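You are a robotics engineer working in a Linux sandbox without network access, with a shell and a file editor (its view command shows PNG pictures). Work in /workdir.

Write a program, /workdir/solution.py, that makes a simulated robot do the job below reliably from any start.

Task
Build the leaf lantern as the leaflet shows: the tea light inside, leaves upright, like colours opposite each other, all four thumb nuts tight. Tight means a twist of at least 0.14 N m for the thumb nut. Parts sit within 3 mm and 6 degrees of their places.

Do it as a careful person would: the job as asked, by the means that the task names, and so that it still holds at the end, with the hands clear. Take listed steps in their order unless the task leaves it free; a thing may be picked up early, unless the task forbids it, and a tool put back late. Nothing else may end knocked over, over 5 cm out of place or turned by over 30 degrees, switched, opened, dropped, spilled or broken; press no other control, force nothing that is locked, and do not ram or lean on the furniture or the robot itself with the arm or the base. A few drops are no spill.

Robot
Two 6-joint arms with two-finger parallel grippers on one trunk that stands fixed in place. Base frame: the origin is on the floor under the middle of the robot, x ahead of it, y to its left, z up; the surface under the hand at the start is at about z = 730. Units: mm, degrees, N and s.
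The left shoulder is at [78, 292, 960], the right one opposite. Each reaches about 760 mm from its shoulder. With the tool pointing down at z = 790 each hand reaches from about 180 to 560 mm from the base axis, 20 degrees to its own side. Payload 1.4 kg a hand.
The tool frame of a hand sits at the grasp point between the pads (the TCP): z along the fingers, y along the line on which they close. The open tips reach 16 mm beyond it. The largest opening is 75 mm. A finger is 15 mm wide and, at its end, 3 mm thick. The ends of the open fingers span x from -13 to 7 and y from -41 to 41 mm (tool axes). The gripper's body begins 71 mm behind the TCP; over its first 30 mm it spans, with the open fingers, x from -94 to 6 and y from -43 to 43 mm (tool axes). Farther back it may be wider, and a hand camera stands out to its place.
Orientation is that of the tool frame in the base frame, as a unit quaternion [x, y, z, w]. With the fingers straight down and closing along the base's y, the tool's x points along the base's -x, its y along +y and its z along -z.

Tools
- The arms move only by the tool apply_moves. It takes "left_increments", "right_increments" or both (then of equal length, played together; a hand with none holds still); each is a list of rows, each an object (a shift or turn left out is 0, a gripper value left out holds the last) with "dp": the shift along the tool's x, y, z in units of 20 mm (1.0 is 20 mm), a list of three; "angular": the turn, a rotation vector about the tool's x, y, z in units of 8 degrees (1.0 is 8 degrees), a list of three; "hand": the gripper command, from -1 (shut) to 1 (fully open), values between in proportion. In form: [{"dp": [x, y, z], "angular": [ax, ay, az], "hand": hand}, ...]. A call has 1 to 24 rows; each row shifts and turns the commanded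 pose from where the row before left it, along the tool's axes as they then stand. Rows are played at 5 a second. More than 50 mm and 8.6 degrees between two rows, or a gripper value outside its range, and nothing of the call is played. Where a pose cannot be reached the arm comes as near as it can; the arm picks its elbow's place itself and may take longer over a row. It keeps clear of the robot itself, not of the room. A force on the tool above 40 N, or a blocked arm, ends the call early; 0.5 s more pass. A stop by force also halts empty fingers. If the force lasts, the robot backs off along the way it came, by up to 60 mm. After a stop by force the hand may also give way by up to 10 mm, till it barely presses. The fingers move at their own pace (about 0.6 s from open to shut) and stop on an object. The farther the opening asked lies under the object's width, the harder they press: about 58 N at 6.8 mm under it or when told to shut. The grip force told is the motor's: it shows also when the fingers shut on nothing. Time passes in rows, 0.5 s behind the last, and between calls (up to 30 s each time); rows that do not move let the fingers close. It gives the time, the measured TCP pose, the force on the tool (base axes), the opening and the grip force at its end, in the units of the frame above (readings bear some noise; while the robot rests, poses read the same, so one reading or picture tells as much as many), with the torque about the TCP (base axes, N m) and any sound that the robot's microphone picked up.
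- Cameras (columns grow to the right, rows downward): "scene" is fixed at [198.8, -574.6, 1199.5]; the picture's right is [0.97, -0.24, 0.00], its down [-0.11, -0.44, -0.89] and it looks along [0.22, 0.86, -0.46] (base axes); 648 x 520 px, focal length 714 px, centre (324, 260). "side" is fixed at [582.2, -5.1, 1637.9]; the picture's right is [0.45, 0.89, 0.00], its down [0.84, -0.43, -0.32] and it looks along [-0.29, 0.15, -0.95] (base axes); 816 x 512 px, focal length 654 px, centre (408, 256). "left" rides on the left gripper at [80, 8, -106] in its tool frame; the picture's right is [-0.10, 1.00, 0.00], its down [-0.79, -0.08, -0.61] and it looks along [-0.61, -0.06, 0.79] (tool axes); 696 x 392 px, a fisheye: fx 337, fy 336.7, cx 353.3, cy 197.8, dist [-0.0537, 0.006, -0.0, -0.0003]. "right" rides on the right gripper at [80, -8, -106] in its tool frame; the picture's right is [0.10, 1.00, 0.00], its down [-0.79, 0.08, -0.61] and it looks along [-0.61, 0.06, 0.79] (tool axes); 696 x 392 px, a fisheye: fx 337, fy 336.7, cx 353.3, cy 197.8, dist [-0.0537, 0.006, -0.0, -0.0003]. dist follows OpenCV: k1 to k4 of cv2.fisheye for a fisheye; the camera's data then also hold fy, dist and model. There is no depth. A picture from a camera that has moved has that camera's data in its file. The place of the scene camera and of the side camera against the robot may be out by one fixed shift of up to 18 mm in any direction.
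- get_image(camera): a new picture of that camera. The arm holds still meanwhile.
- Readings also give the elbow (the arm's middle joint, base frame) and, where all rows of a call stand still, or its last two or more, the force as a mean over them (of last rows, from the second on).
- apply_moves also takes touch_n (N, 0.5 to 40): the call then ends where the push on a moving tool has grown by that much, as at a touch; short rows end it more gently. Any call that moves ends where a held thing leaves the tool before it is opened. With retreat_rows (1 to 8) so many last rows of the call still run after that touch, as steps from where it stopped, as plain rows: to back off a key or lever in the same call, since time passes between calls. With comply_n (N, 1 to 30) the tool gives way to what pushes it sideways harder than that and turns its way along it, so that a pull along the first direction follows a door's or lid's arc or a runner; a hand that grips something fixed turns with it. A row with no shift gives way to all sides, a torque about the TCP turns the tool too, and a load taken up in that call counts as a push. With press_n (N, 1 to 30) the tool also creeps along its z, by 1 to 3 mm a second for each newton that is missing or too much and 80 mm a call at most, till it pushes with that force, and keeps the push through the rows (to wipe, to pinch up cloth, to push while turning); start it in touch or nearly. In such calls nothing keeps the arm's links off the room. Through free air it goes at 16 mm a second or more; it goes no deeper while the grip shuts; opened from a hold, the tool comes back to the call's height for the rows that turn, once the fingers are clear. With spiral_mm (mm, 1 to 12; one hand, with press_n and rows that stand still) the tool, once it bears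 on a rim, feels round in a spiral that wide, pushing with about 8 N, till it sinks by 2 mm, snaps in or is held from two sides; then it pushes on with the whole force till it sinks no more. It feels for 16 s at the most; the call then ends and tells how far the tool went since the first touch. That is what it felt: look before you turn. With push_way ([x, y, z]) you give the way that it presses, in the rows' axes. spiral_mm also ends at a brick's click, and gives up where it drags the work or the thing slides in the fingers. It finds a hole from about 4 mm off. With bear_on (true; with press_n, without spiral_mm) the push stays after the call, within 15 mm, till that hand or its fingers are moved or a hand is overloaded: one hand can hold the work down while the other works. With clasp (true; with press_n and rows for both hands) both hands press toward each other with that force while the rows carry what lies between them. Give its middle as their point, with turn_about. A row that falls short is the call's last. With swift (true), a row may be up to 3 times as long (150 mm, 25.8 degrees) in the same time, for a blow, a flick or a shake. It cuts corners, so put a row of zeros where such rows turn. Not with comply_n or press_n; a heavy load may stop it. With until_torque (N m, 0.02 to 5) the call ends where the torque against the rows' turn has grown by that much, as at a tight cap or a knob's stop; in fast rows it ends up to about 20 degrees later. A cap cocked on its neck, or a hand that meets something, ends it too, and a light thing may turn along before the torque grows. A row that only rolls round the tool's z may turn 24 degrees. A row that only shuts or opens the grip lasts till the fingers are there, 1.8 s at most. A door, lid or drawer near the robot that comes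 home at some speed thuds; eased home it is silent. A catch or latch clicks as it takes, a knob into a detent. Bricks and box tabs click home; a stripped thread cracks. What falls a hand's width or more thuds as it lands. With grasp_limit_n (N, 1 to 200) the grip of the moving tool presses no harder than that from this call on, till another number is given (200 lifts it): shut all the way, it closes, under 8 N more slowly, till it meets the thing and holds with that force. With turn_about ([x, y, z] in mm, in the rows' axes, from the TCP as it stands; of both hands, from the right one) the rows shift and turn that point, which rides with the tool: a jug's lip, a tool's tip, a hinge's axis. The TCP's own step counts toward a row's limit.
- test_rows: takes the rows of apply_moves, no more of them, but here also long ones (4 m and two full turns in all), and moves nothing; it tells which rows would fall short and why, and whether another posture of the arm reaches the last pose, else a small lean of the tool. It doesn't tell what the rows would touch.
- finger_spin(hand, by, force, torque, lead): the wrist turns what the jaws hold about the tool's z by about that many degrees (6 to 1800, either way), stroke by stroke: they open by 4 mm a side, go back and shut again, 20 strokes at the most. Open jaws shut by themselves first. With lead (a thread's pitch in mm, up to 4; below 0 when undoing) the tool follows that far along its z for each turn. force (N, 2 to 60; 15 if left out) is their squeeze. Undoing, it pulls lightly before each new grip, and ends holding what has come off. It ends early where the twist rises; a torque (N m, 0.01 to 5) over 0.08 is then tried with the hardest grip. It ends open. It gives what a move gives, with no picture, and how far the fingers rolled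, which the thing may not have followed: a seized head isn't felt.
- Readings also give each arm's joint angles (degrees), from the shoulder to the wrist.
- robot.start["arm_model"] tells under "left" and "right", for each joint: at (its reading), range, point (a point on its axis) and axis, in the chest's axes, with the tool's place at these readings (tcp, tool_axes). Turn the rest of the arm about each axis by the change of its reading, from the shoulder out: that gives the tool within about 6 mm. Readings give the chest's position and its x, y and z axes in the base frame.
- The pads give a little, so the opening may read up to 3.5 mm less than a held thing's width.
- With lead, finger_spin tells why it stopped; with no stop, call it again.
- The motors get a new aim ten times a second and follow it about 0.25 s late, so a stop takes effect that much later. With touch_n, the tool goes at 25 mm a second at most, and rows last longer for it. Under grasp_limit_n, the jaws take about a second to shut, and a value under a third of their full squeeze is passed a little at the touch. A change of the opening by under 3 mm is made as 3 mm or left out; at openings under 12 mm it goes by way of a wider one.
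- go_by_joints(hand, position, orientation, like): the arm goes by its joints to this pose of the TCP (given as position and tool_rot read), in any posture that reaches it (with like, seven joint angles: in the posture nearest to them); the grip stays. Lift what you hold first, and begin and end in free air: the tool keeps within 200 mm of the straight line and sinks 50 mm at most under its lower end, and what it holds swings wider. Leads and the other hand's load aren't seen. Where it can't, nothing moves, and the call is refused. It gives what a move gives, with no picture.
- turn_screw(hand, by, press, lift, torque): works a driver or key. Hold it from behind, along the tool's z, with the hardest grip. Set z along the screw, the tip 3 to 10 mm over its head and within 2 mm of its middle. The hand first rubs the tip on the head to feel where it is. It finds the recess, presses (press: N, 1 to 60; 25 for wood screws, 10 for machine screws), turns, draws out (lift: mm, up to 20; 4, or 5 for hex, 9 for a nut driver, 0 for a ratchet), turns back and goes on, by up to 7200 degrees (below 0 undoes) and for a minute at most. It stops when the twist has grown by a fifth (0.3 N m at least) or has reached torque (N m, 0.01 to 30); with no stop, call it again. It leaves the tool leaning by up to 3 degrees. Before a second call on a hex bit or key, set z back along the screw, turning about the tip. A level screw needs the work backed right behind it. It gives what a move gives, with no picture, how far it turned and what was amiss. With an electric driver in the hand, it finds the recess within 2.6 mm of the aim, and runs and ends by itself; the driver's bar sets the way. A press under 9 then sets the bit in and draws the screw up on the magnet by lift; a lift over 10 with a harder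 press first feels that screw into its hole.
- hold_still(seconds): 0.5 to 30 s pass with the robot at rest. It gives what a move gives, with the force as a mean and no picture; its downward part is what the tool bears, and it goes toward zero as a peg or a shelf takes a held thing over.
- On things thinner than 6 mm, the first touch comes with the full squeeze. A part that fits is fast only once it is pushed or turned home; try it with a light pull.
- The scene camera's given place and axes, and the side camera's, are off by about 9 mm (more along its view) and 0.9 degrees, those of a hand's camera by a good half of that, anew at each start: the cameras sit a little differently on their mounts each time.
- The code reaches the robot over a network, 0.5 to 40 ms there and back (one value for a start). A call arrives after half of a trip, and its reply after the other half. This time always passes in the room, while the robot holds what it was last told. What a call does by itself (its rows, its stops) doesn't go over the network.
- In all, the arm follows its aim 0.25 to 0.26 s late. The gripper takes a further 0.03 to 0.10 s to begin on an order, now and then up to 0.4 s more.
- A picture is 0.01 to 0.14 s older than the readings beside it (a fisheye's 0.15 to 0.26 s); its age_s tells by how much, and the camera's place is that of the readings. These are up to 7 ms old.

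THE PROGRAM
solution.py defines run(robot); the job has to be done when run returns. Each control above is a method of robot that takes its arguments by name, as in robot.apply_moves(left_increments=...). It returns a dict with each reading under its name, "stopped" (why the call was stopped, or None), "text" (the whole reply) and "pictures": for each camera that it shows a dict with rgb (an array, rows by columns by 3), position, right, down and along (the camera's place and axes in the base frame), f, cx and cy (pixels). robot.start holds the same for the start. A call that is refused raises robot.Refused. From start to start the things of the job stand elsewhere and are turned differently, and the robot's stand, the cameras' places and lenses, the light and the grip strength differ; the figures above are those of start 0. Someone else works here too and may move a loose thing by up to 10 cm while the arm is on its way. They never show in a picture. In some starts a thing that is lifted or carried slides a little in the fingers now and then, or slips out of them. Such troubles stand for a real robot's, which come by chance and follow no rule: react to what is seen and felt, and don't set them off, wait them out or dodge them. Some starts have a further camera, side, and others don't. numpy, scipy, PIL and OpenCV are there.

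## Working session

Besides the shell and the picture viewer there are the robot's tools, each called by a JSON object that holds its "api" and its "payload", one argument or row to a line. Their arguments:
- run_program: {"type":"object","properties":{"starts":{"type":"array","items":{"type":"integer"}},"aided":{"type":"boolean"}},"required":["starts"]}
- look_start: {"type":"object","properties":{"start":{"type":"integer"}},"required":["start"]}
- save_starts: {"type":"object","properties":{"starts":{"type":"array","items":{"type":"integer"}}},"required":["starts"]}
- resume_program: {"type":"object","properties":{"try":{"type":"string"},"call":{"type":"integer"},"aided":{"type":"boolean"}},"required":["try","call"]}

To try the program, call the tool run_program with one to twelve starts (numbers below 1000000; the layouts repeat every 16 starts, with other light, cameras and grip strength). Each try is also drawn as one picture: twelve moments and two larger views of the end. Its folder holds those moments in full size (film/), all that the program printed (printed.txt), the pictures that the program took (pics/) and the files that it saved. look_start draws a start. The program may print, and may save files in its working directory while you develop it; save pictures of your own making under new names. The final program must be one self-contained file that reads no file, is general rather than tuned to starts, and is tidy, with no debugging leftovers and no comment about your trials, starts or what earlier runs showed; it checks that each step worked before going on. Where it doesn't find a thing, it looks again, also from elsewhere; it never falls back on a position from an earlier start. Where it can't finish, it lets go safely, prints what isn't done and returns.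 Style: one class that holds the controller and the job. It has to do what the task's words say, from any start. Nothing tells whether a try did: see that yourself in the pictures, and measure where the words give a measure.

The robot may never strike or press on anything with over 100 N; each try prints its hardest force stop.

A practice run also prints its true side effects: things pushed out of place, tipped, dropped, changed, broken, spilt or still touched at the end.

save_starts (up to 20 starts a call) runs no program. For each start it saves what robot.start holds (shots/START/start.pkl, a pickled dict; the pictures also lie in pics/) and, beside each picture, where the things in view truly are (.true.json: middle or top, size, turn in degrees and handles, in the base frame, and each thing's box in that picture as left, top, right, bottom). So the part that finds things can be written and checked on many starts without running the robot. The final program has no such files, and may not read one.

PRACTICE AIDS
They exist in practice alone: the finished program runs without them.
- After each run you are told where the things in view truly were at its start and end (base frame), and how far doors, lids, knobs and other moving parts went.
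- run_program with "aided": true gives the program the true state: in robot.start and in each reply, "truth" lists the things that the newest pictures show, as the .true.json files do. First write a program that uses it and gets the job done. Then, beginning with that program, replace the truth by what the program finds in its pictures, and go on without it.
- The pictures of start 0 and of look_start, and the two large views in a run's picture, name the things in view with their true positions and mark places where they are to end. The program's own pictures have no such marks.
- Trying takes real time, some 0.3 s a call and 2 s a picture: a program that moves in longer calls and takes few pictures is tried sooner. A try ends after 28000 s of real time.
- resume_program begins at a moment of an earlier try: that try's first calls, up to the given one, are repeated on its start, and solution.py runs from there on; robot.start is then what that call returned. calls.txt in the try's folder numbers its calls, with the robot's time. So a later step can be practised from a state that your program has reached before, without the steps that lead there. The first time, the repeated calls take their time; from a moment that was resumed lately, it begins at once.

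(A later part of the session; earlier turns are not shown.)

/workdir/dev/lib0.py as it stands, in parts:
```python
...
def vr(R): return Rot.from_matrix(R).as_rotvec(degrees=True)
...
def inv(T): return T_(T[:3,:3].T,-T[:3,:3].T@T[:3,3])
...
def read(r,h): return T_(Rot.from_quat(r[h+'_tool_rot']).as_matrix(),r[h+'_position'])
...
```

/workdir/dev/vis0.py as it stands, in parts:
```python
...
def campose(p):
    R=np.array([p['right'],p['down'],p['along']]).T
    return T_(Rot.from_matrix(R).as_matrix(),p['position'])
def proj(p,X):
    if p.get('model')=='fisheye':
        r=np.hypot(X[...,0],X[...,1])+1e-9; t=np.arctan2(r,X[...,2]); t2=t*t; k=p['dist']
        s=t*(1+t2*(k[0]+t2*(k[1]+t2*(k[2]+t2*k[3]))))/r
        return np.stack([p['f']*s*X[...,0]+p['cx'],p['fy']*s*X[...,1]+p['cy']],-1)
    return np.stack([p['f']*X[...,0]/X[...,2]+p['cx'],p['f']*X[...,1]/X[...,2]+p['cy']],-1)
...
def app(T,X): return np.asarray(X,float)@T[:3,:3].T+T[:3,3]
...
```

```bash
cd /workdir; cat dev/vis0.py dev/edge0.py dev/ba2.py dev/p2.py; cat shots/0/pics/*scene*.true.json | head -c 5000; ls shots/0 shots/0/pics
```

```text
from lib0 import *
from scipy.ndimage import map_coordinates
def campose(p):
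    R=np.array([p['right'],p['down'],p['along']]).T
    return T_(Rot.from_matrix(R).as_matrix(),p['position'])
def proj(p,X):
    if p.get('model')=='fisheye':
        r=np.hypot(X[...,0],X[...,1])+1e-9; t=np.arctan2(r,X[...,2]); t2=t*t; k=p['dist']
        s=t*(1+t2*(k[0]+t2*(k[1]+t2*(k[2]+t2*k[3]))))/r
        return np.stack([p['f']*s*X[...,0]+p['cx'],p['fy']*s*X[...,1]+p['cy']],-1)
    return np.stack([p['f']*X[...,0]/X[...,2]+p['cx'],p['f']*X[...,1]/X[...,2]+p['cy']],-1)
def rays(p,uv):
    uv=np.asarray(uv,float)
    x=(uv[...,0]-p['cx'])/p['f']; y=(uv[...,1]-p['cy'])/p.get('fy',p['f'])
    if p.get('model')=='fisheye':
        d=np.hypot(x,y)+1e-12; t=d.copy(); k=p['dist']
        for _ in range(8):
            t2=t*t; t=d/(1+t2*(k[0]+t2*(k[1]+t2*(k[2]+t2*k[3]))))
        return np.stack([np.sin(t)*x/d,np.sin(t)*y/d,np.cos(t)],-1)
    v=np.stack([x,y,np.ones_like(x)],-1); return v/np.linalg.norm(v,axis=-1,keepdims=True)
def app(T,X): return np.asarray(X,float)@T[:3,:3].T+T[:3,3]
def onplane(p,C,uv,z):
    d=rays(p,uv)@C[:3,:3].T
    return C[:3,3]+d*((z-C[2,3])/d[...,2])[...,None]
def ortho(p,C,z,x0,x1,y0,y1,s=3):
    xs=np.arange(x1,x0,-1/s); ys=np.arange(y1,y0,-1/s)
    X=np.stack([xs[:,None]+0*ys,ys+0*xs[:,None],np.full((len(xs),len(ys)),z)],-1)
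    uv=proj(p,app(inv(C),X)).astype(np.float32)
    return cv2.remap(p['rgb'],uv[...,0],uv[...,1],cv2.INTER_CUBIC)[:,:,::-1].copy()
from vis0 import *
import os
GAM=float(os.environ.get('GAM',1))
UP=np.array([0,0,1.])
def seg(a,b,step=4,trim=1.5):
    a=np.array(a,float);b=np.array(b,float);l=np.linalg.norm(b-a);t=(b-a)/l
    return a,b,t,l
def measure(img,uv,n,rng,gam=1.0):
    """strongest colour edges along normals; returns offset, strength"""
    s=np.arange(-rng-1,rng+1.01,.5); t=np.stack([-n[:,1],n[:,0]],1)
    P=0
    for k in(-1,0,1):
        q=(uv[:,None]+s[None,:,None]*n[:,None]+k*t[:,None]).astype(np.float32)
        P=P+cv2.remap(img,q[...,0],q[...,1],cv2.INTER_CUBIC)/3
    Pl=(np.maximum(P,0)/255)**GAM; g=np.linalg.norm(Pl[:,3:]-Pl[:,:-3],axis=2)/1.5; ss=(s[3:]+s[:-3])/2; g2=np.linalg.norm(P[:,3:]-P[:,:-3],axis=2)/1.5
    pk=(g[:,1:-1]>=g[:,:-2])&(g[:,1:-1]>g[:,2:])
    sc=np.where(pk,g2[:,1:-1]*np.exp(-.5*(ss[1:-1]/rng)**2),0)
    j=sc.argmax(1)+1; i=np.arange(len(j))
    a,b,c=g[i,j-1],g[i,j],g[i,j+1]
    return ss[j]+.25*(a-c)/np.minimum(a-2*b+c,-1e-12),np.where(sc.max(1)>0,g2[i,j],0)
def hit_box(o,X,lo,hi,eps=.3):
    d=X-o; d=np.where(np.abs(d)<1e-9,1e-9,d)
    t0=(np.array(lo)+eps-o)/d;t1=(np.array(hi)-eps-o)/d
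    a=np.minimum(t0,t1).max(1);b=np.maximum(t0,t1).min(1)
    return (a<b)&(a<1)&(b>0)
def expT(x): return T_(cv2.Rodrigues(np.radians(np.array(x[3:],float)))[0],x[:3])
from edge0 import *
import sys
np.set_printoptions(suppress=True,linewidth=200,precision=2)
D=pickle.load(open('../runs/003_start0/log.pkl','rb')); L=D['log']
org=np.array([405,122,0.])
masks={}
for h in('left','right'):
    st=np.array([l['pic']['rgb'].max(2) for l in L if l['cam']==h and l['tag']!='fingers'])
    m=(np.percentile(st,90,axis=0)<85).astype(np.uint8); masks[h]=cv2.dilate(m,np.ones((9,9)))
G=dict(mx=0,my=0,mat=95,matz=740,base=66,top=752,p=51,r=2.5,tip=863,pw=10,f=1,k1=0,cx=0,cy=0,ax=0,ay=0,aw=0,bx=-3,by=11,bw=-4.,bdx=0,bdy=0)
def model(g,eye,grp):
    P=[];Tn=[];K=[]
    B=T_(rv([0,0,g[grp+'w']]),[g[grp+'x'],g[grp+'y'],0]); I=np.eye(4)
    def line(a,b,n,k,T=I):
        a=app(T,a);b=app(T,b);s=np.linspace(.06,.94,n)[:,None]
        P.append(a+s*(b-a));Tn.append(np.tile((b-a)/np.linalg.norm(b-a),(n,1)));K.extend([k]*n)
    def sq(cx,cy,hx,hy,z,n,k,T=I):
        c=[(cx-hx,cy-hy,z),(cx+hx,cy-hy,z),(cx+hx,cy+hy,z),(cx-hx,cy+hy,z)]
        for i in range(4): line(c[i],c[(i+1)%4],n,k,T)
    sq(g['mx'],g['my'],g['mat'],g['mat'],g['matz'],30,'mat')
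    sq(0,0,g['base'],g['base'],g['top'],25,'top',B)
    sq(0,0,g['base'],g['base'],g['matz'],25,'foot',B)
    sq(-55,0,175+g['bdx'],360+g['bdy'],739,40,'board')
    e=app(inv(B),eye)
    for sx in(-1,1):
        for sy in(-1,1):
            c=np.array([sx*g['p'],sy*g['p'],0]); d=c-e; d[2]=0; d/=np.linalg.norm(d); w=np.cross(d,UP)
            for s in(-1,1): line(c+s*w*g['r']+UP*755,c+s*w*g['r']+UP*855,20,'rod',B)
            line(c+d*(g['r']-.7)+UP*g['tip']-w*.8,c+d*(g['r']-.7)+UP*g['tip']+w*.8,3,'tip',B)
    for k in range(4):
        cx,cy,w=-105,150+55*k,g['pw']
        for sx in(-1,1):
            for sy in(-1,1):
                line((cx+sx*w,cy+sy*w,755),(cx+sx*w,cy+sy*w,835),12,'post')
                line((cx+sx*w,cy+sy*w,839),(cx+sx*3,cy+sy*w,839),2,'ptop')
                line((cx+sx*w,cy+sy*w,839),(cx+sx*w,cy+sy*3,839),2,'ptop')
    return np.vstack(P),np.vstack(Tn),np.array(K)
def cam(p,g):
    q=dict(p); q['f']*=g['f'];q['fy']*=g['f'];q['dist']=p['dist']+[g['k1'],0,0,0];q['cx']+=g['cx'];q['cy']+=g['cy'];return q
def visible(g,eye,P,grp):
    Bi=inv(T_(rv([0,0,g[grp+'w']]),[g[grp+'x'],g[grp+'y'],0]))
    v=~hit_box(app(Bi,eye),app(Bi,P),(-g['base'],-g['base'],730),(g['base'],g['base'],g['top']))
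    for k in range(4):
        cx,cy=-105,150+55*k
        v&=~hit_box(eye,P,(cx-10,cy-10,730),(cx+10,cy+10,839))
    v&=~hit_box(eye,P,(-70,-280,730),(80,-190,837))
    return v
def obs(l,C,g,rng,kinds=None):
    p=cam(l['pic'],g); P,Tn,K=model(g,C[:3,3],l['grp']); Ci=inv(C)
    uv=proj(p,app(Ci,P)); t=proj(p,app(Ci,P+.5*Tn))-uv; tl=np.linalg.norm(t,axis=1); t/=tl[:,None]; n=np.stack([t[:,1],-t[:,0]],1)
    ok=visible(g,C[:3,3],P,l['grp'])&(uv[:,0]>5)&(uv[:,0]<690)&(uv[:,1]>5)&(uv[:,1]<386)&(app(Ci,P)[:,2]>20)&(np.hypot(uv[:,0]-353,uv[:,1]-198)<335)
    ui=np.clip(uv.round().astype(int),0,[695,391]); ok&=masks[l['cam']][ui[:,1],ui[:,0]]==0
    if kinds: ok&=np.isin(K,kinds)
    idx=np.nonzero(ok)[0]
    if len(idx)<5: return idx,None,None,None,None
    o,s=measure(l['img'],uv[idx],n[idx],rng)
    k=s>(4 if rng<4 else 6)
    return idx[k],(uv[idx]+o[:,None]*n[idx])[k],n[idx][k],s[k],K[idx][k]
def res(l,C,g,ob,P=None):
    if P is None: P=model(g,C[:3,3],l['grp'])[0]
    return ((proj(cam(l['pic'],g),app(inv(C),P[ob[0]]))-ob[1])*ob[2]).sum(1)
def jac(l,C,g,ob):
    P=model(g,C[:3,3],l['grp'])[0]; r=res(l,C,g,ob,P)
    return r,np.stack([(res(l,C@expT(e*.01),g,ob,P)-r)/.01 for e in np.eye(6)],1)
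def track(l,C,g,sched):
    for rng,kinds in sched:
        ob=obs(l,C,g,rng,kinds)
        if len(ob[0])<20: return C,None
        for it in range(4):
            r,J=jac(l,C,g,ob)
            w=1/(1+(r/max(.4,rng/4))**2)
            C=C@expT(-np.linalg.solve(J.T@(J*w[:,None])+np.diag([.1]*3+[1]*3)*rng,J.T@(w*r)))
    return C,ob
def ba(V,g,names,rng,sc):
    n=len(names); H=np.zeros((n,n)); b=np.zeros(n); S=[]; R=[];KK=[]
    for l in V:
        ob=obs(l,l['C'],g,rng); r,J=jac(l,l['C'],g,ob)
        A=np.stack([(res(l,l['C'],{**g,k:g[k]+1e-4},ob)-r)/1e-4 for k in names],1)
        w=1/(1+(r/sc)**2)**1.5*np.minimum(ob[3]/15,1)**2
        U=np.linalg.inv(J.T@(J*w[:,None])+.01*np.eye(6)); W=A.T@(J*w[:,None]); gj=J.T@(w*r)
        H+=A.T@(A*w[:,None])-W@U@W.T; b+=A.T@(w*r)-W@U@gj; S.append((U,W,gj)); R.append(r);KK.append(ob[4]); l['med']=np.median(np.abs(r))
    d=-np.linalg.solve(H+1e-3*np.eye(n),b)*1.5
    for k,v in zip(names,d): g[k]+=v
    for l,(U,W,gj) in zip(V,S): l['C']=l['C']@expT(-U@(gj+W.T@d)); l['g']=dict(g)
    R=np.concatenate(R);KK=np.concatenate(KK)
    return {str(k):round(float(np.median(np.abs(R[KK==k]))),2) for k in set(KK)}
if __name__=='__main__':
  V=[]
  for i,l in enumerate(L):
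    if l['cam'] not in masks or l['tag']=='fingers' or i in(13,14,15,17,29,30): continue
    l['img']=l['pic']['rgb'].astype(np.float32); l['i']=i; l['grp']='a' if i<13 else 'b'
    C=campose(l['pic']); C[:3,3]-=org; l['C0']=C
    C=C@expT([-10,0,14,.3,1.5,-3] if l['cam']=='left' else [0,0,0,1,-1.5,1])
    C,ob=track(l,C,G,[(20,['mat']),(12,['mat','post']),(8,['mat','post','top']),(8,None),(5,None),(3,None)])
    if ob is None: continue
    l['C']=C; V.append(l)
  names=['mx','my','mat','base','top','p','r','tip','pw','ax','ay','aw','bx','by','bw','bdx','bdy']
  for it in range(14):
    q=ba(V,G,names+(['f','k1','cx','cy'] if it>8 else []),6 if it<4 else 3 if it<7 else 2,1.5 if it<4 else .5)
    if it%3==1: print(q,{k:round(float(v),3) for k,v in G.items()})
  for l in V:
    e=inv(l['C0'])@l['C']; print(l['i'],l['cam'],round(l['med'],2),e[:3,3].round(1),vr(e[:3,:3]).round(1))
  pickle.dump(V,open('ba1.pkl','wb'))

def run(robot):
    d=Dev(robot)
    P=[t['centre'] for t in robot.start['truth'] if t['name']=='grooved post']
    bx=P[0][0]+50; by=min(p[1] for p in P)-150; c=np.array([bx+55,by,0])
    rng=np.random.default_rng(int(bx+by))
    def pathok(h,A,B):
        w=vr(A[:3,:3].T@B[:3,:3])
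        return all(slack(h,A[:3,3]+s*(B[:3,3]-A[:3,3]),A[:3,:3]@rv(w*s))>6 for s in np.linspace(.1,1,10))
    park={'left':tool([290,400,960]),'right':tool([290,-400,960])}
    for h in park: d.go(h,park[h])
    for h in('left','right'):
        sg=1 if h=='left' else -1
        d.go(h,tool([bx-40,by+sg*80 if abs(by+sg*80-sg*300)<280 else sg*40,930],0,20),settle=2)
        for v in(1,.3,-.4,-1,1):
            d.grip(h,v); d.snap(h,'fingers')
        n=0
        while n<20:
            yaw=rng.uniform(-100,100); tilt=rng.uniform(-10,30); roll=rng.uniform(-8,8)
            G=tool([rng.uniform(250,bx+90),rng.uniform(by-250,by+250),rng.uniform(905,970)],yaw,tilt,roll)
            v=G[:3,:3].T@(c+[0,0,780]-G[:3,3])-[80,0,-106]; v/=np.linalg.norm(v)
            up=np.degrees(np.arctan2(-v[0],v[2])); 
            if not(12<up<36 and abs(v[1])<.55) or not pathok(h,d.cmd[h],G): continue
            r=d.go(h,G,settle=2); d.snap(h,'base'); n+=1
            e=inv(G)@read(r,h)
            print(h,n,e[:3,3].round(1),vr(e[:3,:3]).round(1),{k:v for k,v in r.items() if k not in robot.start and 'mean' not in k and 'allow' not in k})
            if np.linalg.norm(e[:3,3])>6: print(r['text']); d.cmd[h]=read(r,h)
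            if n%10==0:
                for off in([8,0,0],[-8,0,0],[0,8,0],[0,-8,0],[0,0,-8]):
                    d.go(h,G@T_(rv(np.array(off)/2),off)); d.go(h,G,settle=2); d.snap(h,'rep')
        d.go(h,tool([300,sg*200,950],0,10)); d.go(h,park[h])
    d.go('left',tool([330,60,930],-90,0),settle=2)
    d.go('right',tool([300,-190,900],90,25),settle=2); d.snap('right','other'); d.snap('left','other'); d.snap('scene','other')
    d.go('left',tool([330,90,930],0,0),settle=2); d.snap('right','other'); d.snap('scene','other')
    d.go('left',tool([330,60,930],-90,0),hand=-1,settle=4); d.snap('right','other')
    d.save()
{"time_s": 0.0, "things": [{"name": "battery tea light", "centre": [293.0, -74.0, 755.0], "size": [37.0, 37.0, 33.0], "yaw": 100.0, "tilt": 0, "foot_top_z": [739.0, 772.0], "box": [266, 412, 307, 454]}, {"name": "grooved post", "centre": [300.0, 437.0, 789.0], "size": [20.0, 20.0, 100.0], "yaw": -90.0, "tilt": 0, "foot_top_z": [739.0, 839.0], "box": [211, 158, 227, 218]}, {"name": "lantern pane", "centre": [343.0, -113.0, 788.0], "size": [86.0, 3.0, 98.0], "yaw": -90.0, "tilt": 2, "foot_top_z": [739.0, 837.0], "box": [335, 341, 369, 494]}, {"name": "grooved post", "centre": [300.0, 382.0, 789.0], "size": [20.0, 20.0, 100.0], "yaw": -90.0, "tilt": 0, "foot_top_z": [739.0, 839.0], "box": [216, 170, 228, 232]}, {"name": "lantern pane", "centre": [433.0, -113.0, 788.0], "size": [86.0, 3.0, 98.0], "yaw": -90.0, "tilt": 2, "foot_top_z": [739.0, 837.0], "box": [428, 327, 474, 474]}, {"name": "grooved post", "centre": [300.0, 327.0, 789.0], "size": [20.0, 20.0, 100.0], "yaw": -90.0, "tilt": 0, "foot_top_z": [739.0, 839.0], "box": [220, 184, 230, 248]}, {"name": "lantern pane", "centre": [478.0, -113.0, 788.0], "size": [86.0, 3.0, 98.0], "yaw": -90.0, "tilt": 2, "foot_top_z":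 [739.0, 837.0], "box": [472, 320, 525, 464]}, {"name": "grooved post", "centre": [300.0, 272.0, 789.0], "size": [20.0, 20.0, 100.0], "yaw": -90.0, "tilt": 0, "foot_top_z": [739.0, 839.0], "box": [226, 199, 247, 266]}, {"name": "lantern pane", "centre": [388.0, -113.0, 788.0], "size": [86.0, 3.0, 98.0], "yaw": -90.0, "tilt": 2, "foot_top_z": [739.0, 837.0], "box": [383, 334, 422, 484]}, {"name": "lantern roof", "centre": [422.0, 301.0, 750.0], "size": [132.0, 132.0, 21.0], "yaw": 138.0, "tilt": 0, "foot_top_z": [739.0, 761.0], "box": [259, 222, 383, 278]}, {"name": "lantern dome", "centre": [190.0, 109.0, 757.0], "size": [58.0, 58.0, 37.0], "yaw": 77.0, "tilt": 0, "foot_top_z": [739.0, 776.0], "box": [134, 318, 188, 358]}, {"name": "thumb nut", "centre": [251.0, 66.0, 746.0], "size": [22.0, 22.0, 14.0], "yaw": -65.0, "tilt": 0, "foot_top_z": [739.0, 753.0], "box": [211, 346, 232, 366]}, {"name": "thumb nut", "centre": [290.0, 24.0, 746.0], "size": [22.0, 22.0, 14.0], "yaw": 5.0, "tilt": 0, "foot_top_z": [739.0, 753.0], "box": [254, 362, 275, 383]}, {"name": "thumb nut", "centre": [288.0, 148.0, 746.0], "size": [22.0, 22.0, 14.0], "yaw": 158.0, "tilt": 0, "foot_top_z": [739.0, 753.0], "box": [235, 304, 254, 322]}, {"name": "thumb nut", "centre": [293.0, 106.0, 746.0], "size": [22.0, 22.0, 14.0], "yaw": -101.0, "tilt": 0, "foot_top_z": [739.0, 753.0], "box": [244, 321, 264, 340]}, {"name": "lantern work board", "centre": [350.0, 122.0, 745.0], "size": [720.0, 350.0, 31.0], "yaw": -90.0, "tilt": 0, "foot_top_z": [730.0, 761.0], "box": [140, 197, 610, 520]}]}shots/0:
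pics
start.pkl

shots/0/pics:
000_left.json
000_left.png
000_left.true.json
000_right.json
000_right.png
000_right.true.json
000_scene.json
000_scene.png
000_scene.true.json
000_side.json
000_side.png
000_side.true.json
```

View /workdir/start0/pics/000_scene.png

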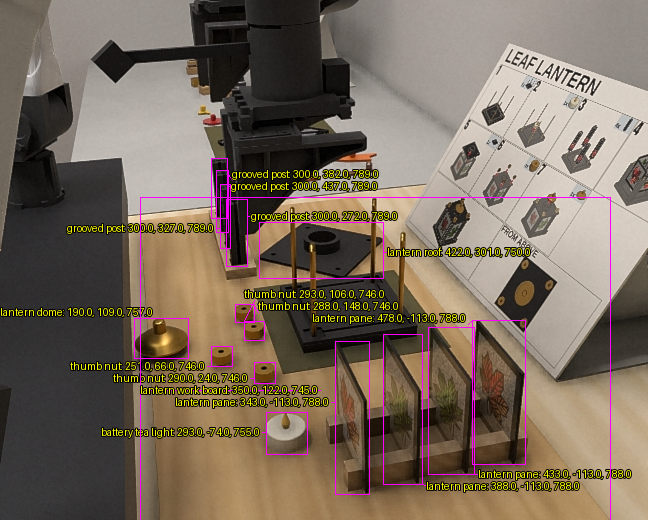

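```bash
cd /workdir; cat dev/mont.py dev/crop.py dev/show1.py dev/reach2.py; cat start0/pics/000_left.json; ls runs/004_start3 runs/004_start3/pics | head -30; cat runs/004_start3/printed.txt | head -20
```

```text
import sys,pickle,cv2,numpy as np
L=pickle.load(open(sys.argv[1]+'/log.pkl','rb'))['log']
ids=[int(a) for a in sys.argv[3:]]
ims=[]
for i in ids:
    im=L[i]['pic']['rgb'][:,:,::-1].copy()
    im=cv2.resize(im,(696,392))
    cv2.putText(im,str(i),(5,25),0,1,(0,0,255),2); ims.append(im)
while len(ims)%2: ims.append(ims[0]*0)
cv2.imwrite(sys.argv[2],np.vstack([np.hstack(ims[i:i+2]) for i in range(0,len(ims),2)]))
import sys,pickle,cv2,numpy as np
L=pickle.load(open(sys.argv[1]+'/log.pkl','rb'))['log']
ims=[]
for a in sys.argv[3:]:
    i,x,y,w=[int(v) for v in a.split(',')]
    im=L[i]['pic']['rgb'][:,:,::-1]
    c=cv2.getRectSubPix(np.ascontiguousarray(im),(w,w*3//4),(x,y))
    c=cv2.resize(c,(720,540),interpolation=cv2.INTER_CUBIC)
    c=(255*(c/255.)**.55).astype(np.uint8)
    cv2.putText(c,a,(5,25),0,.8,(0,0,255),2); ims.append(c)
while len(ims)%2: ims.append(ims[0]*0)
cv2.imwrite(sys.argv[2],np.vstack([np.hstack(ims[i:i+2]) for i in range(0,len(ims),2)]))
from ba2 import *
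V={l['i']:l for l in pickle.load(open('ba1.pkl','rb'))}
ims=[]
for i in sys.argv[1:]:
    l=V[int(i)]; g=l.get('g',G); im=cv2.resize(l['pic']['rgb'][:,:,::-1],None,fx=2,fy=2,interpolation=cv2.INTER_CUBIC)
    P,_,K=model(g,l['C'][:3,3],l["grp"]); uv=proj(cam(l['pic'],g),app(inv(l['C']),P))
    for u in uv[visible(g,l['C'][:3,3],P,l["grp"])]: cv2.circle(im,tuple(((u*2+.5)*16).astype(int)),12,(0,0,255),-1,cv2.LINE_AA,4)
    ims.append(im)
cv2.imwrite('../v/a.png',np.vstack(ims))
from aik import *
LAY=sorted({(350,122),(450,-28),(400,22),(400,-28),(500,22),(350,-28),(450,22),(400,72),(450,122),(500,-78),(500,-28),(350,22)})
TI=np.arange(-20,71,5)
def ok(h,pts,yaw,roll=0,m=8):
    out=[]
    for t in TI:
        R=tool([0,0,0],yaw,t,roll)[:3,:3]
        if all(slack(h,np.array(p,float),R)>m for p in pts): out.append(int(t))
    return f'{out[0]}..{out[-1]}' if out else '-'
for bx,by in LAY:
    cx,cy=bx+55,by; print('== layout',bx,by)
    for h in('left','right'):
        print(' ',h,'post rack', [ (y,[ok(h,[(bx-50,by+150+55*k,815),(bx-50,by+150+55*k,850)],y) for k in range(4)]) for y in (0,-90 if h=='left' else 90)])
        print(' ',h,'rods nr,nl,fr,fl', [ (y,[ok(h,[(cx+a,cy+b,825),(cx+a,cy+b,945)],y) for a in(-50,50) for b in(-50,50)]) for y in (0,-90 if h=='left' else 90)])
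    print('  pane rack',[(y,[ok('right',[(bx-7+45*k,by-235,828),(bx-7+45*k,by-235,860)],y,m=4) for k in range(4)]) for y in(90,-90)])
    for h in('left','right'):
        y=-90 if h=='left' else 90
        print(' ',h,'panes near,far',[ok(h,[(cx+a,cy,842),(cx+a,cy,945)],y,m=4) for a in(-50,50)],'right,left',[ok(h,[(cx,cy+a,842),(cx,cy+a,945)],0,m=4) for a in(-50,50)])
{"position": [196.5, 196.3, 1122.5], "right": [0.0991, 0.9951, -0.0075], "down": [0.7889, -0.074, 0.61], "along": [0.6064, -0.0664, -0.7924], "f": 337.0, "cx": 353.3, "cy": 197.8, "fy": 336.7, "dist": [-0.0537, 0.006, -0.0, -0.0003], "model": "fisheye", "age_s": 0.246}runs/004_start3:
calls.txt
film
film.png
log.pkl
pics
printed.txt
solution.py

runs/004_start3/pics:
000_left.json
000_left.png
000_right.json
000_right.png
000_scene.json
000_scene.png
000_side.json
000_side.png
006_left.json
006_left.png
008_left.json
008_left.png
011_left.json
011_left.png
013_left.json
013_left.png
015_left.json
015_left.png
018_left.json
018_left.png
left 1 [-0.9  1.  -0. ] [-0.1 -0.1 -0.3] {}
left 2 [-0.2  0.4  0.2] [ 0.   0.1 -0.1] {}
left 3 [-0.2 -0.1 -1.4] [ 0.   0.  -0.4] {}
left 4 [-0.6  0.7  0.5] [-0.2  0.3  0.1] {}
left 5 [-0.6  0.2  0.3] [-0.1  0.1 -0. ] {}
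left 6 [-0.  -0.2  1.1] [ 0.2 -0.1  0.1] {}
left 7 [ 1.  -0.3 -0.4] [0.5 0.4 0. ] {}
left 8 [ 0.2 -0.2  1. ] [-0.1  0.2 -0. ] {}
left 9 [-0.5  1.3  1.1] [-0.2  0.1 -0.4] {}
left 10 [-0.2  1.  -0.1] [-0.3 -0.  -0.2] {}
left 11 [-0.2  0.1 -1. ] [ 0.4 -0.2  0.2] {}
left 12 [-1.3 -1.  -0.8] [ 0.2  0.  -0.1] {}
left 13 [-0.9 -1.9 -1.1] [ 0.1  0.2 -0.3] {}
left 14 [-1.6  0.1  1.6] [ 0.  -0.  -0.2] {}
left 15 [-1.3  0.2 -0. ] [ 0.3 -0.1 -0. ] {}
left 16 [-0.6  1.   0.7] [ 0.2 -0.1 -0.3] {}
left 17 [-0.8  0.1  2.1] [-0.   0.3  0.1] {}
left 18 [ 0.2 -0.1  0.5] [ 0.2  0.3 -0.1] {}
left 19 [-0.7  0.2 -0.4] [ 0.2 -0.1 -0.1] {}
left 20 [0.6 0.  0.2] [0.4 0.2 0.2] {}
```

```bash
cd /workdir/dev; python -c "
import pickle,cv2,numpy as np
D=pickle.load(open('../runs/004_start3/log.pkl','rb'))
L=D['log']
ids=[0,3,5,8,35,38,40,43,70,73]
ims=[L[i]['pic']['rgb'][:,:,::-1] for i in ids]
cv2.imwrite('../v/a.png',np.vstack([np.hstack(ims[i:i+2]) for i in range(0,10,2)]))
"
```

```text
(no output)
```

View /workdir/v/a.png

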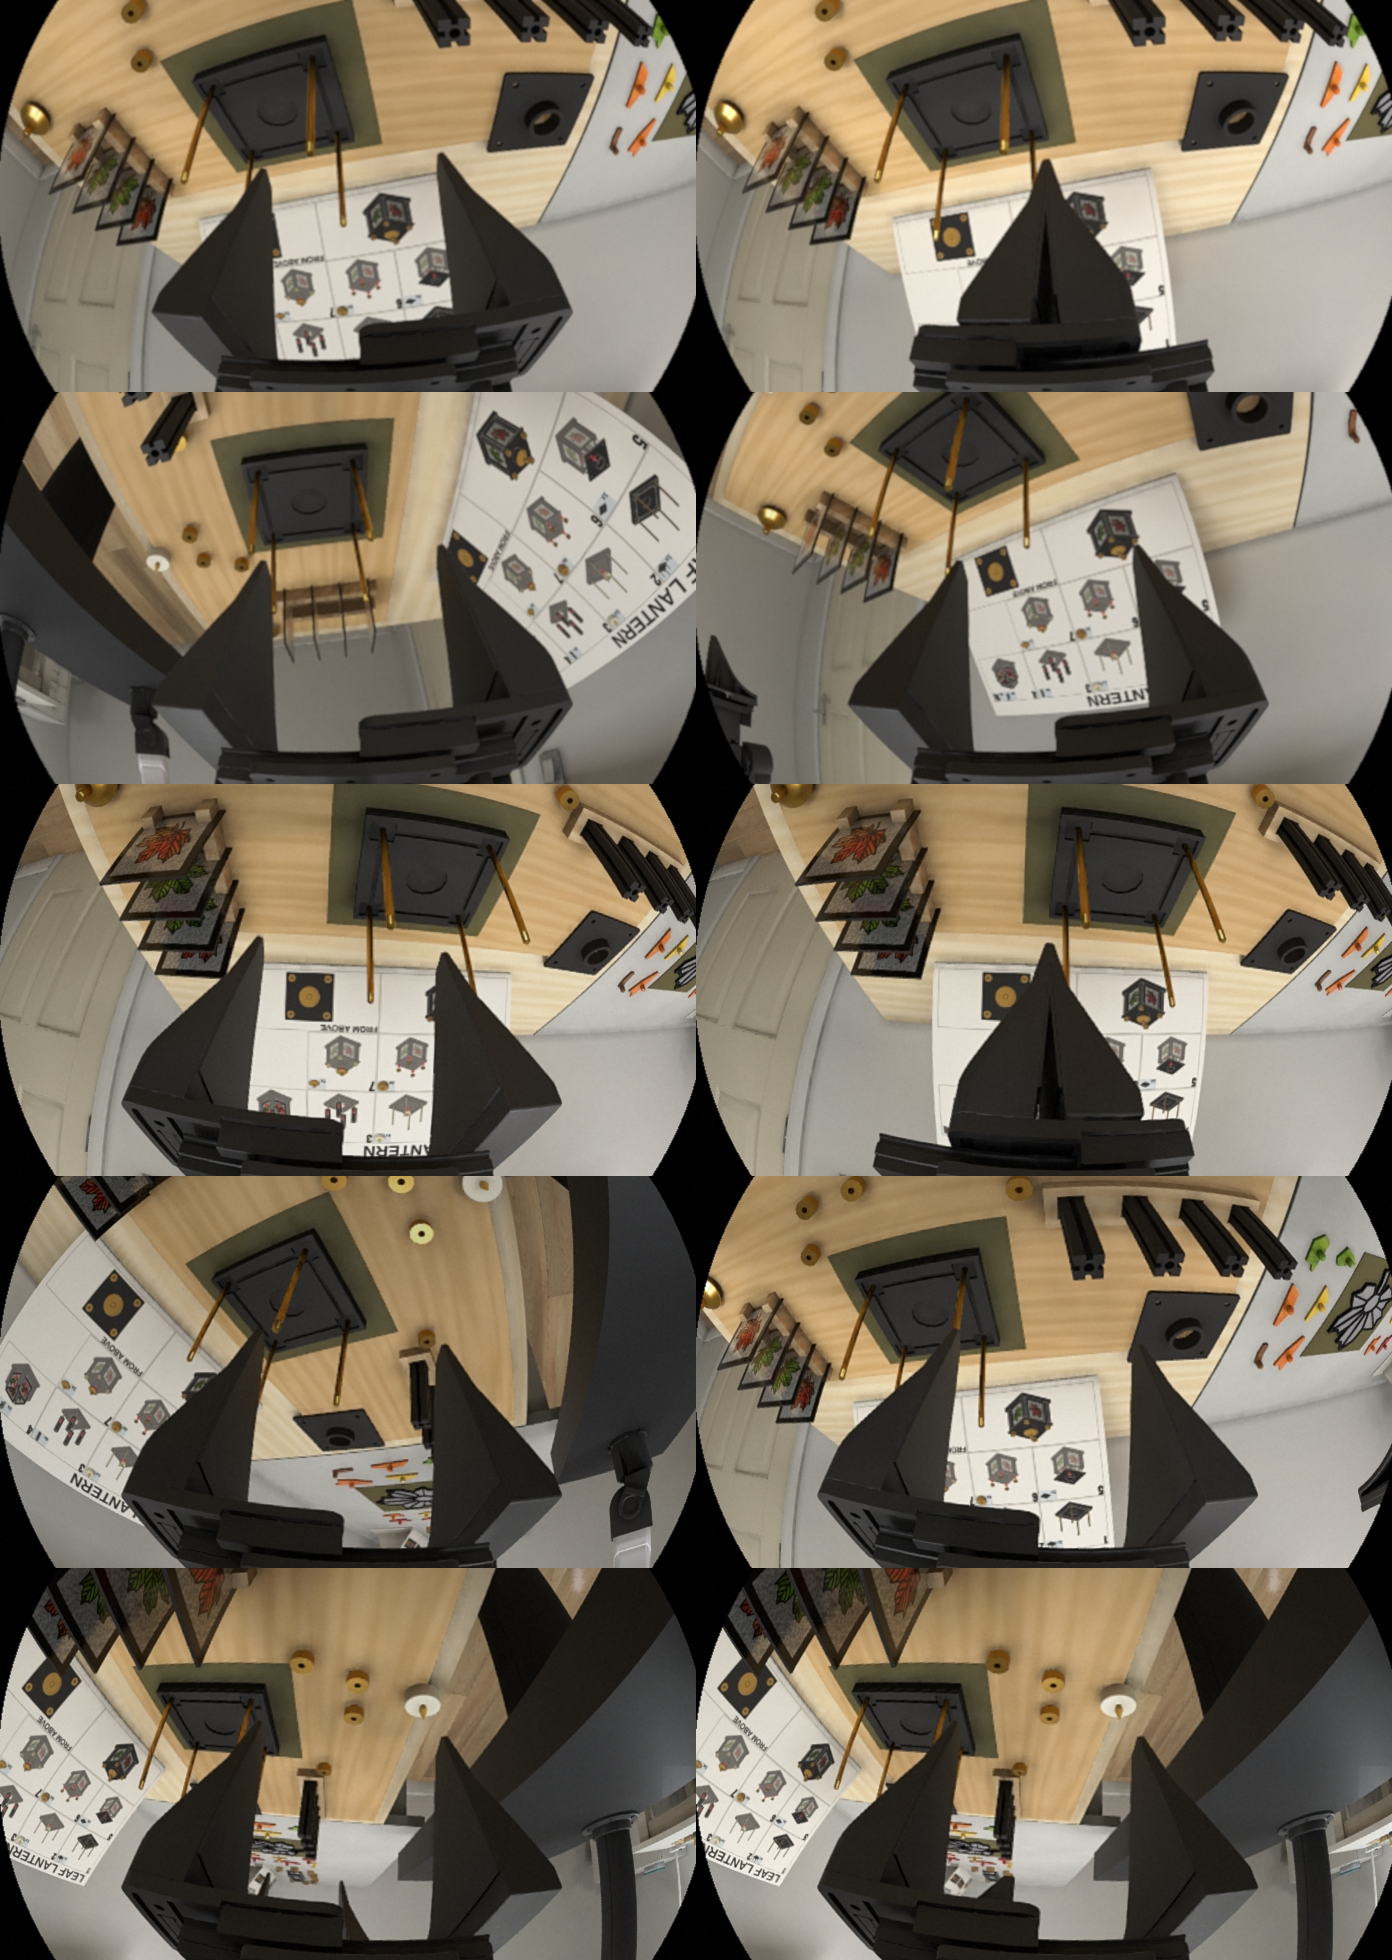

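```bash
cd /workdir/dev; python -c "
import pickle,cv2,numpy as np
D=pickle.load(open('../runs/004_start3/log.pkl','rb'))
L=D['log']
print([ (l['r']['right_grip_width']) for l in L[35:40]])
ims=[]
for i in (35,37):
    c=L[i]['pic']['rgb'][130:392,100:600,::-1]
    c=cv2.resize(c,None,fx=3,fy=3,interpolation=cv2.INTER_CUBIC)
    ims.append((255*(c/255.)**.5).astype(np.uint8))
cv2.imwrite('../v/a.png',np.vstack(ims))
"
```

```text
[74.9, 48.8, 23.1, 0.0, 74.9]
```

View /workdir/v/a.png

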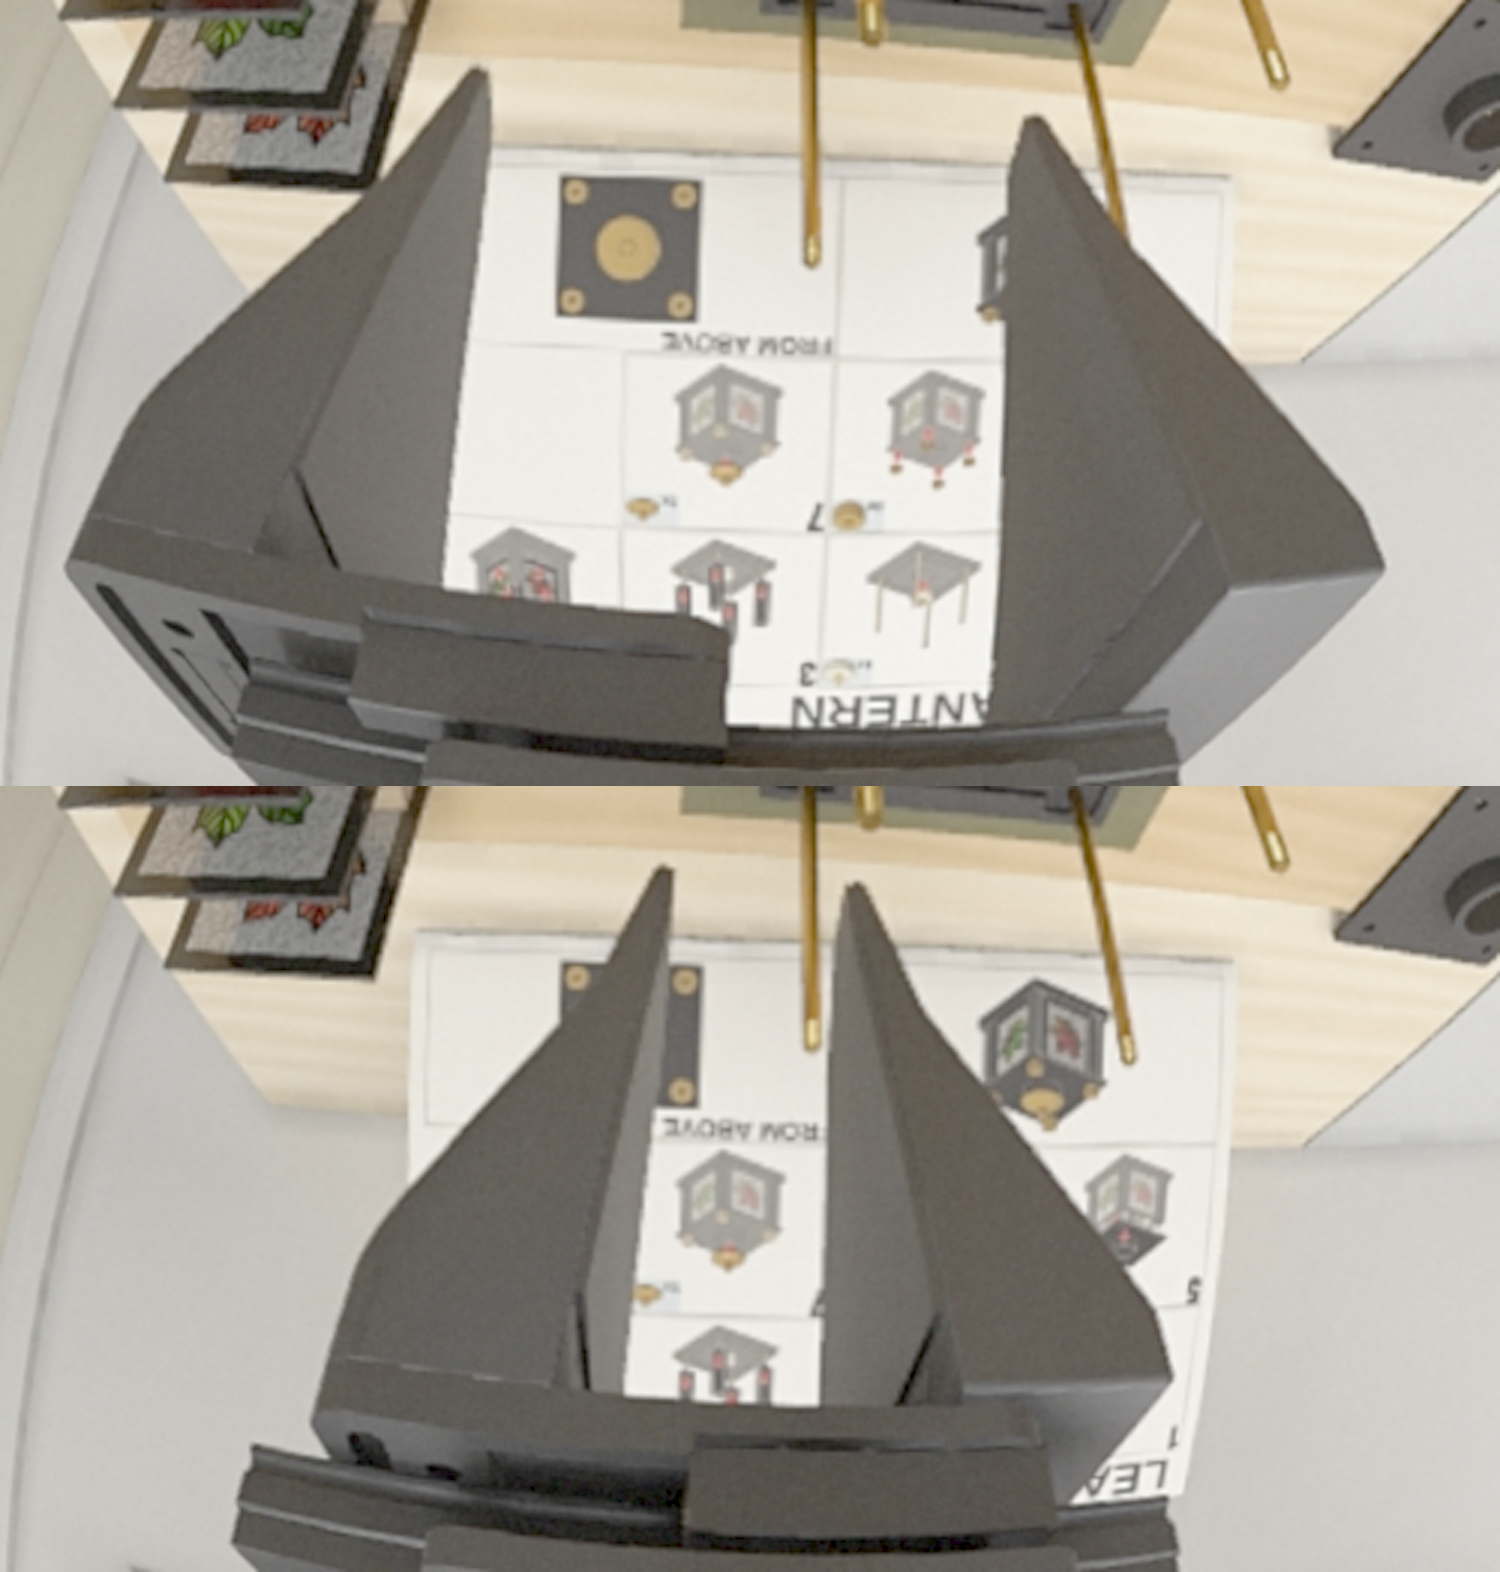

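```bash
cd /workdir/dev; cat > fing.py <<'EOF'
import os; os.environ['GAM']='2.2'
from edge0 import *
from scipy.optimize import least_squares
np.set_printoptions(suppress=True,linewidth=200,precision=2)
V=[]
for n,run in enumerate(['004_start3','004_start6','004_start9','004_start14','003_start0']):
    D=pickle.load(open(f'../runs/{run}/log.pkl','rb'))
    for l in D['log']:
        if l['tag']=='fingers' and l['cam'] in('left','right'):
            h=l['cam']; M=inv(read(l['r'],h))@campose(l['pic'])
            V.append(dict(key=(run,h),M=M,w=l['r'][h+'_grip_width'],pic=l['pic'],img=l['pic']['rgb'].astype(np.float32)))
    del D
keys=sorted({v['key'] for v in V})
if __name__=='__main__':
  for k in keys:
    v=[v for v in V if v['key']==k]; print(k,v[0]['M'][:3,3],vr(v[0]['M'][:3,:3]),[a['w'] for a in v],[round(v[0]['pic'][c],1) for c in('f','fy','cx','cy')],v[0]['pic']['dist'])
  v=[v for v in V if v['key']==('004_start3','right')]
  pts={'tip':[(0,-1,480,68),(0,1,1033,115),(2,-1,665,82),(2,1,855,97)],'kink':[(0,1,1133,250),(2,1,922,224)],'v2':[(0,-1,145,400),(0,1,1362,505),(2,-1,368,457),(2,1,1155,524)],'v3':[(0,1,1385,565),(2,1,1172,592)],'in0':[(0,1,1010,185),(2,1,838,135)],'root':[(0,1,1228,588),(2,1,960,596)]}
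  for n,o in pts.items():
    def f(x): return np.concatenate([proj(v[i]['pic'],app(inv(v[i]['M']),[x[0],s*(v[i]['w']/2+x[1])+x[3],x[2]]))-[(a+.5)/3-.5+100,(b+.5)/3-.5+130] for i,s,a,b in o]+[[x[3]*.01]])
    r=least_squares(f,[0,0,0,0]); print(n,r.x,r.fun)
EOF
python fing.py
```

```text
('003_start0', 'left') [  79.82    8.95 -105.79] [-28.45 -31.42  91.75] [38.0, 19.0, 0.0] [337.0, 336.7, 353.3, 197.8] [-0.05  0.01 -0.   -0.  ]
('003_start0', 'right') [  78.78   -8.48 -105.95] [-30.62 -27.74  81.04] [38.0, 19.0, 0.0] [337.0, 336.7, 353.3, 197.8] [-0.05  0.01 -0.   -0.  ]
('004_start14', 'left') [  78.93    8.62 -105.32] [-28.4  -31.38  91.76] [75.0, 48.9, 23.1, 0.0, 75.0] [337.0, 336.7, 353.3, 197.8] [-0.05  0.01 -0.   -0.  ]
('004_start14', 'right') [  80.36   -8.69 -105.9 ] [-30.58 -27.68  81.18] [75.0, 48.9, 23.1, 0.0, 75.0] [337.0, 336.7, 353.3, 197.8] [-0.05  0.01 -0.   -0.  ]
('004_start3', 'left') [  80.63    7.91 -106.29] [-28.51 -31.33  91.82] [74.9, 48.8, 23.1, 0.0, 74.9] [337.0, 336.7, 353.3, 197.8] [-0.05  0.01 -0.   -0.  ]
('004_start3', 'right') [  78.74   -7.65 -105.68] [-30.61 -27.76  81.12] [74.9, 48.8, 23.1, 0.0, 74.9] [337.0, 336.7, 353.3, 197.8] [-0.05  0.01 -0.   -0.  ]
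('004_start6', 'left') [  80.54    7.43 -106.36] [-28.33 -31.41  91.78] [75.1, 48.8, 22.9, 0.0, 75.1] [337.0, 336.7, 353.3, 197.8] [-0.05  0.01 -0.   -0.  ]
('004_start6', 'right') [  78.93   -7.3  -105.62] [-30.42 -27.8   81.18] [75.1, 48.8, 22.9, 0.0, 75.1] [337.0, 336.7, 353.3, 197.8] [-0.05  0.01 -0.   -0.  ]
('004_start9', 'left') [  80.34    8.05 -106.22] [-28.41 -31.38  91.84] [75.1, 49.0, 23.1, 0.0, 75.1] [337.0, 336.7, 353.3, 197.8] [-0.05  0.01 -0.   -0.  ]
('004_start9', 'right') [  78.81   -7.68 -105.83] [-30.57 -27.68  81.19] [75.1, 49.0, 23.1, 0.0, 74.5] [337.0, 336.7, 353.3, 197.8] [-0.05  0.01 -0.   -0.  ]
tip [ 7.77  1.48 12.17 -0.81] [-0.05  0.04 -0.01 -0.42  0.04  0.08  0.02  0.29 -0.01]
kink [ 11.48   5.01 -20.54   0.  ] [ 0.14 -2.12 -0.13  2.    0.  ]
v2 [  5.87  25.51 -53.78   0.79] [-2.65  7.09 -1.74 -4.15  0.57  2.37  0.81 -5.94  0.01]
v3 [  8.23  23.86 -65.02   0.  ] [ 0.05  0.31 -0.02 -0.27  0.  ]
in0 [-0.7  -0.8  10.81  0.01] [ 0.52 -6.16 -0.46  5.98  0.  ]
root [  8.38   3.92 -65.01   0.01] [-0.13 -1.33  0.02  1.21  0.  ]
```

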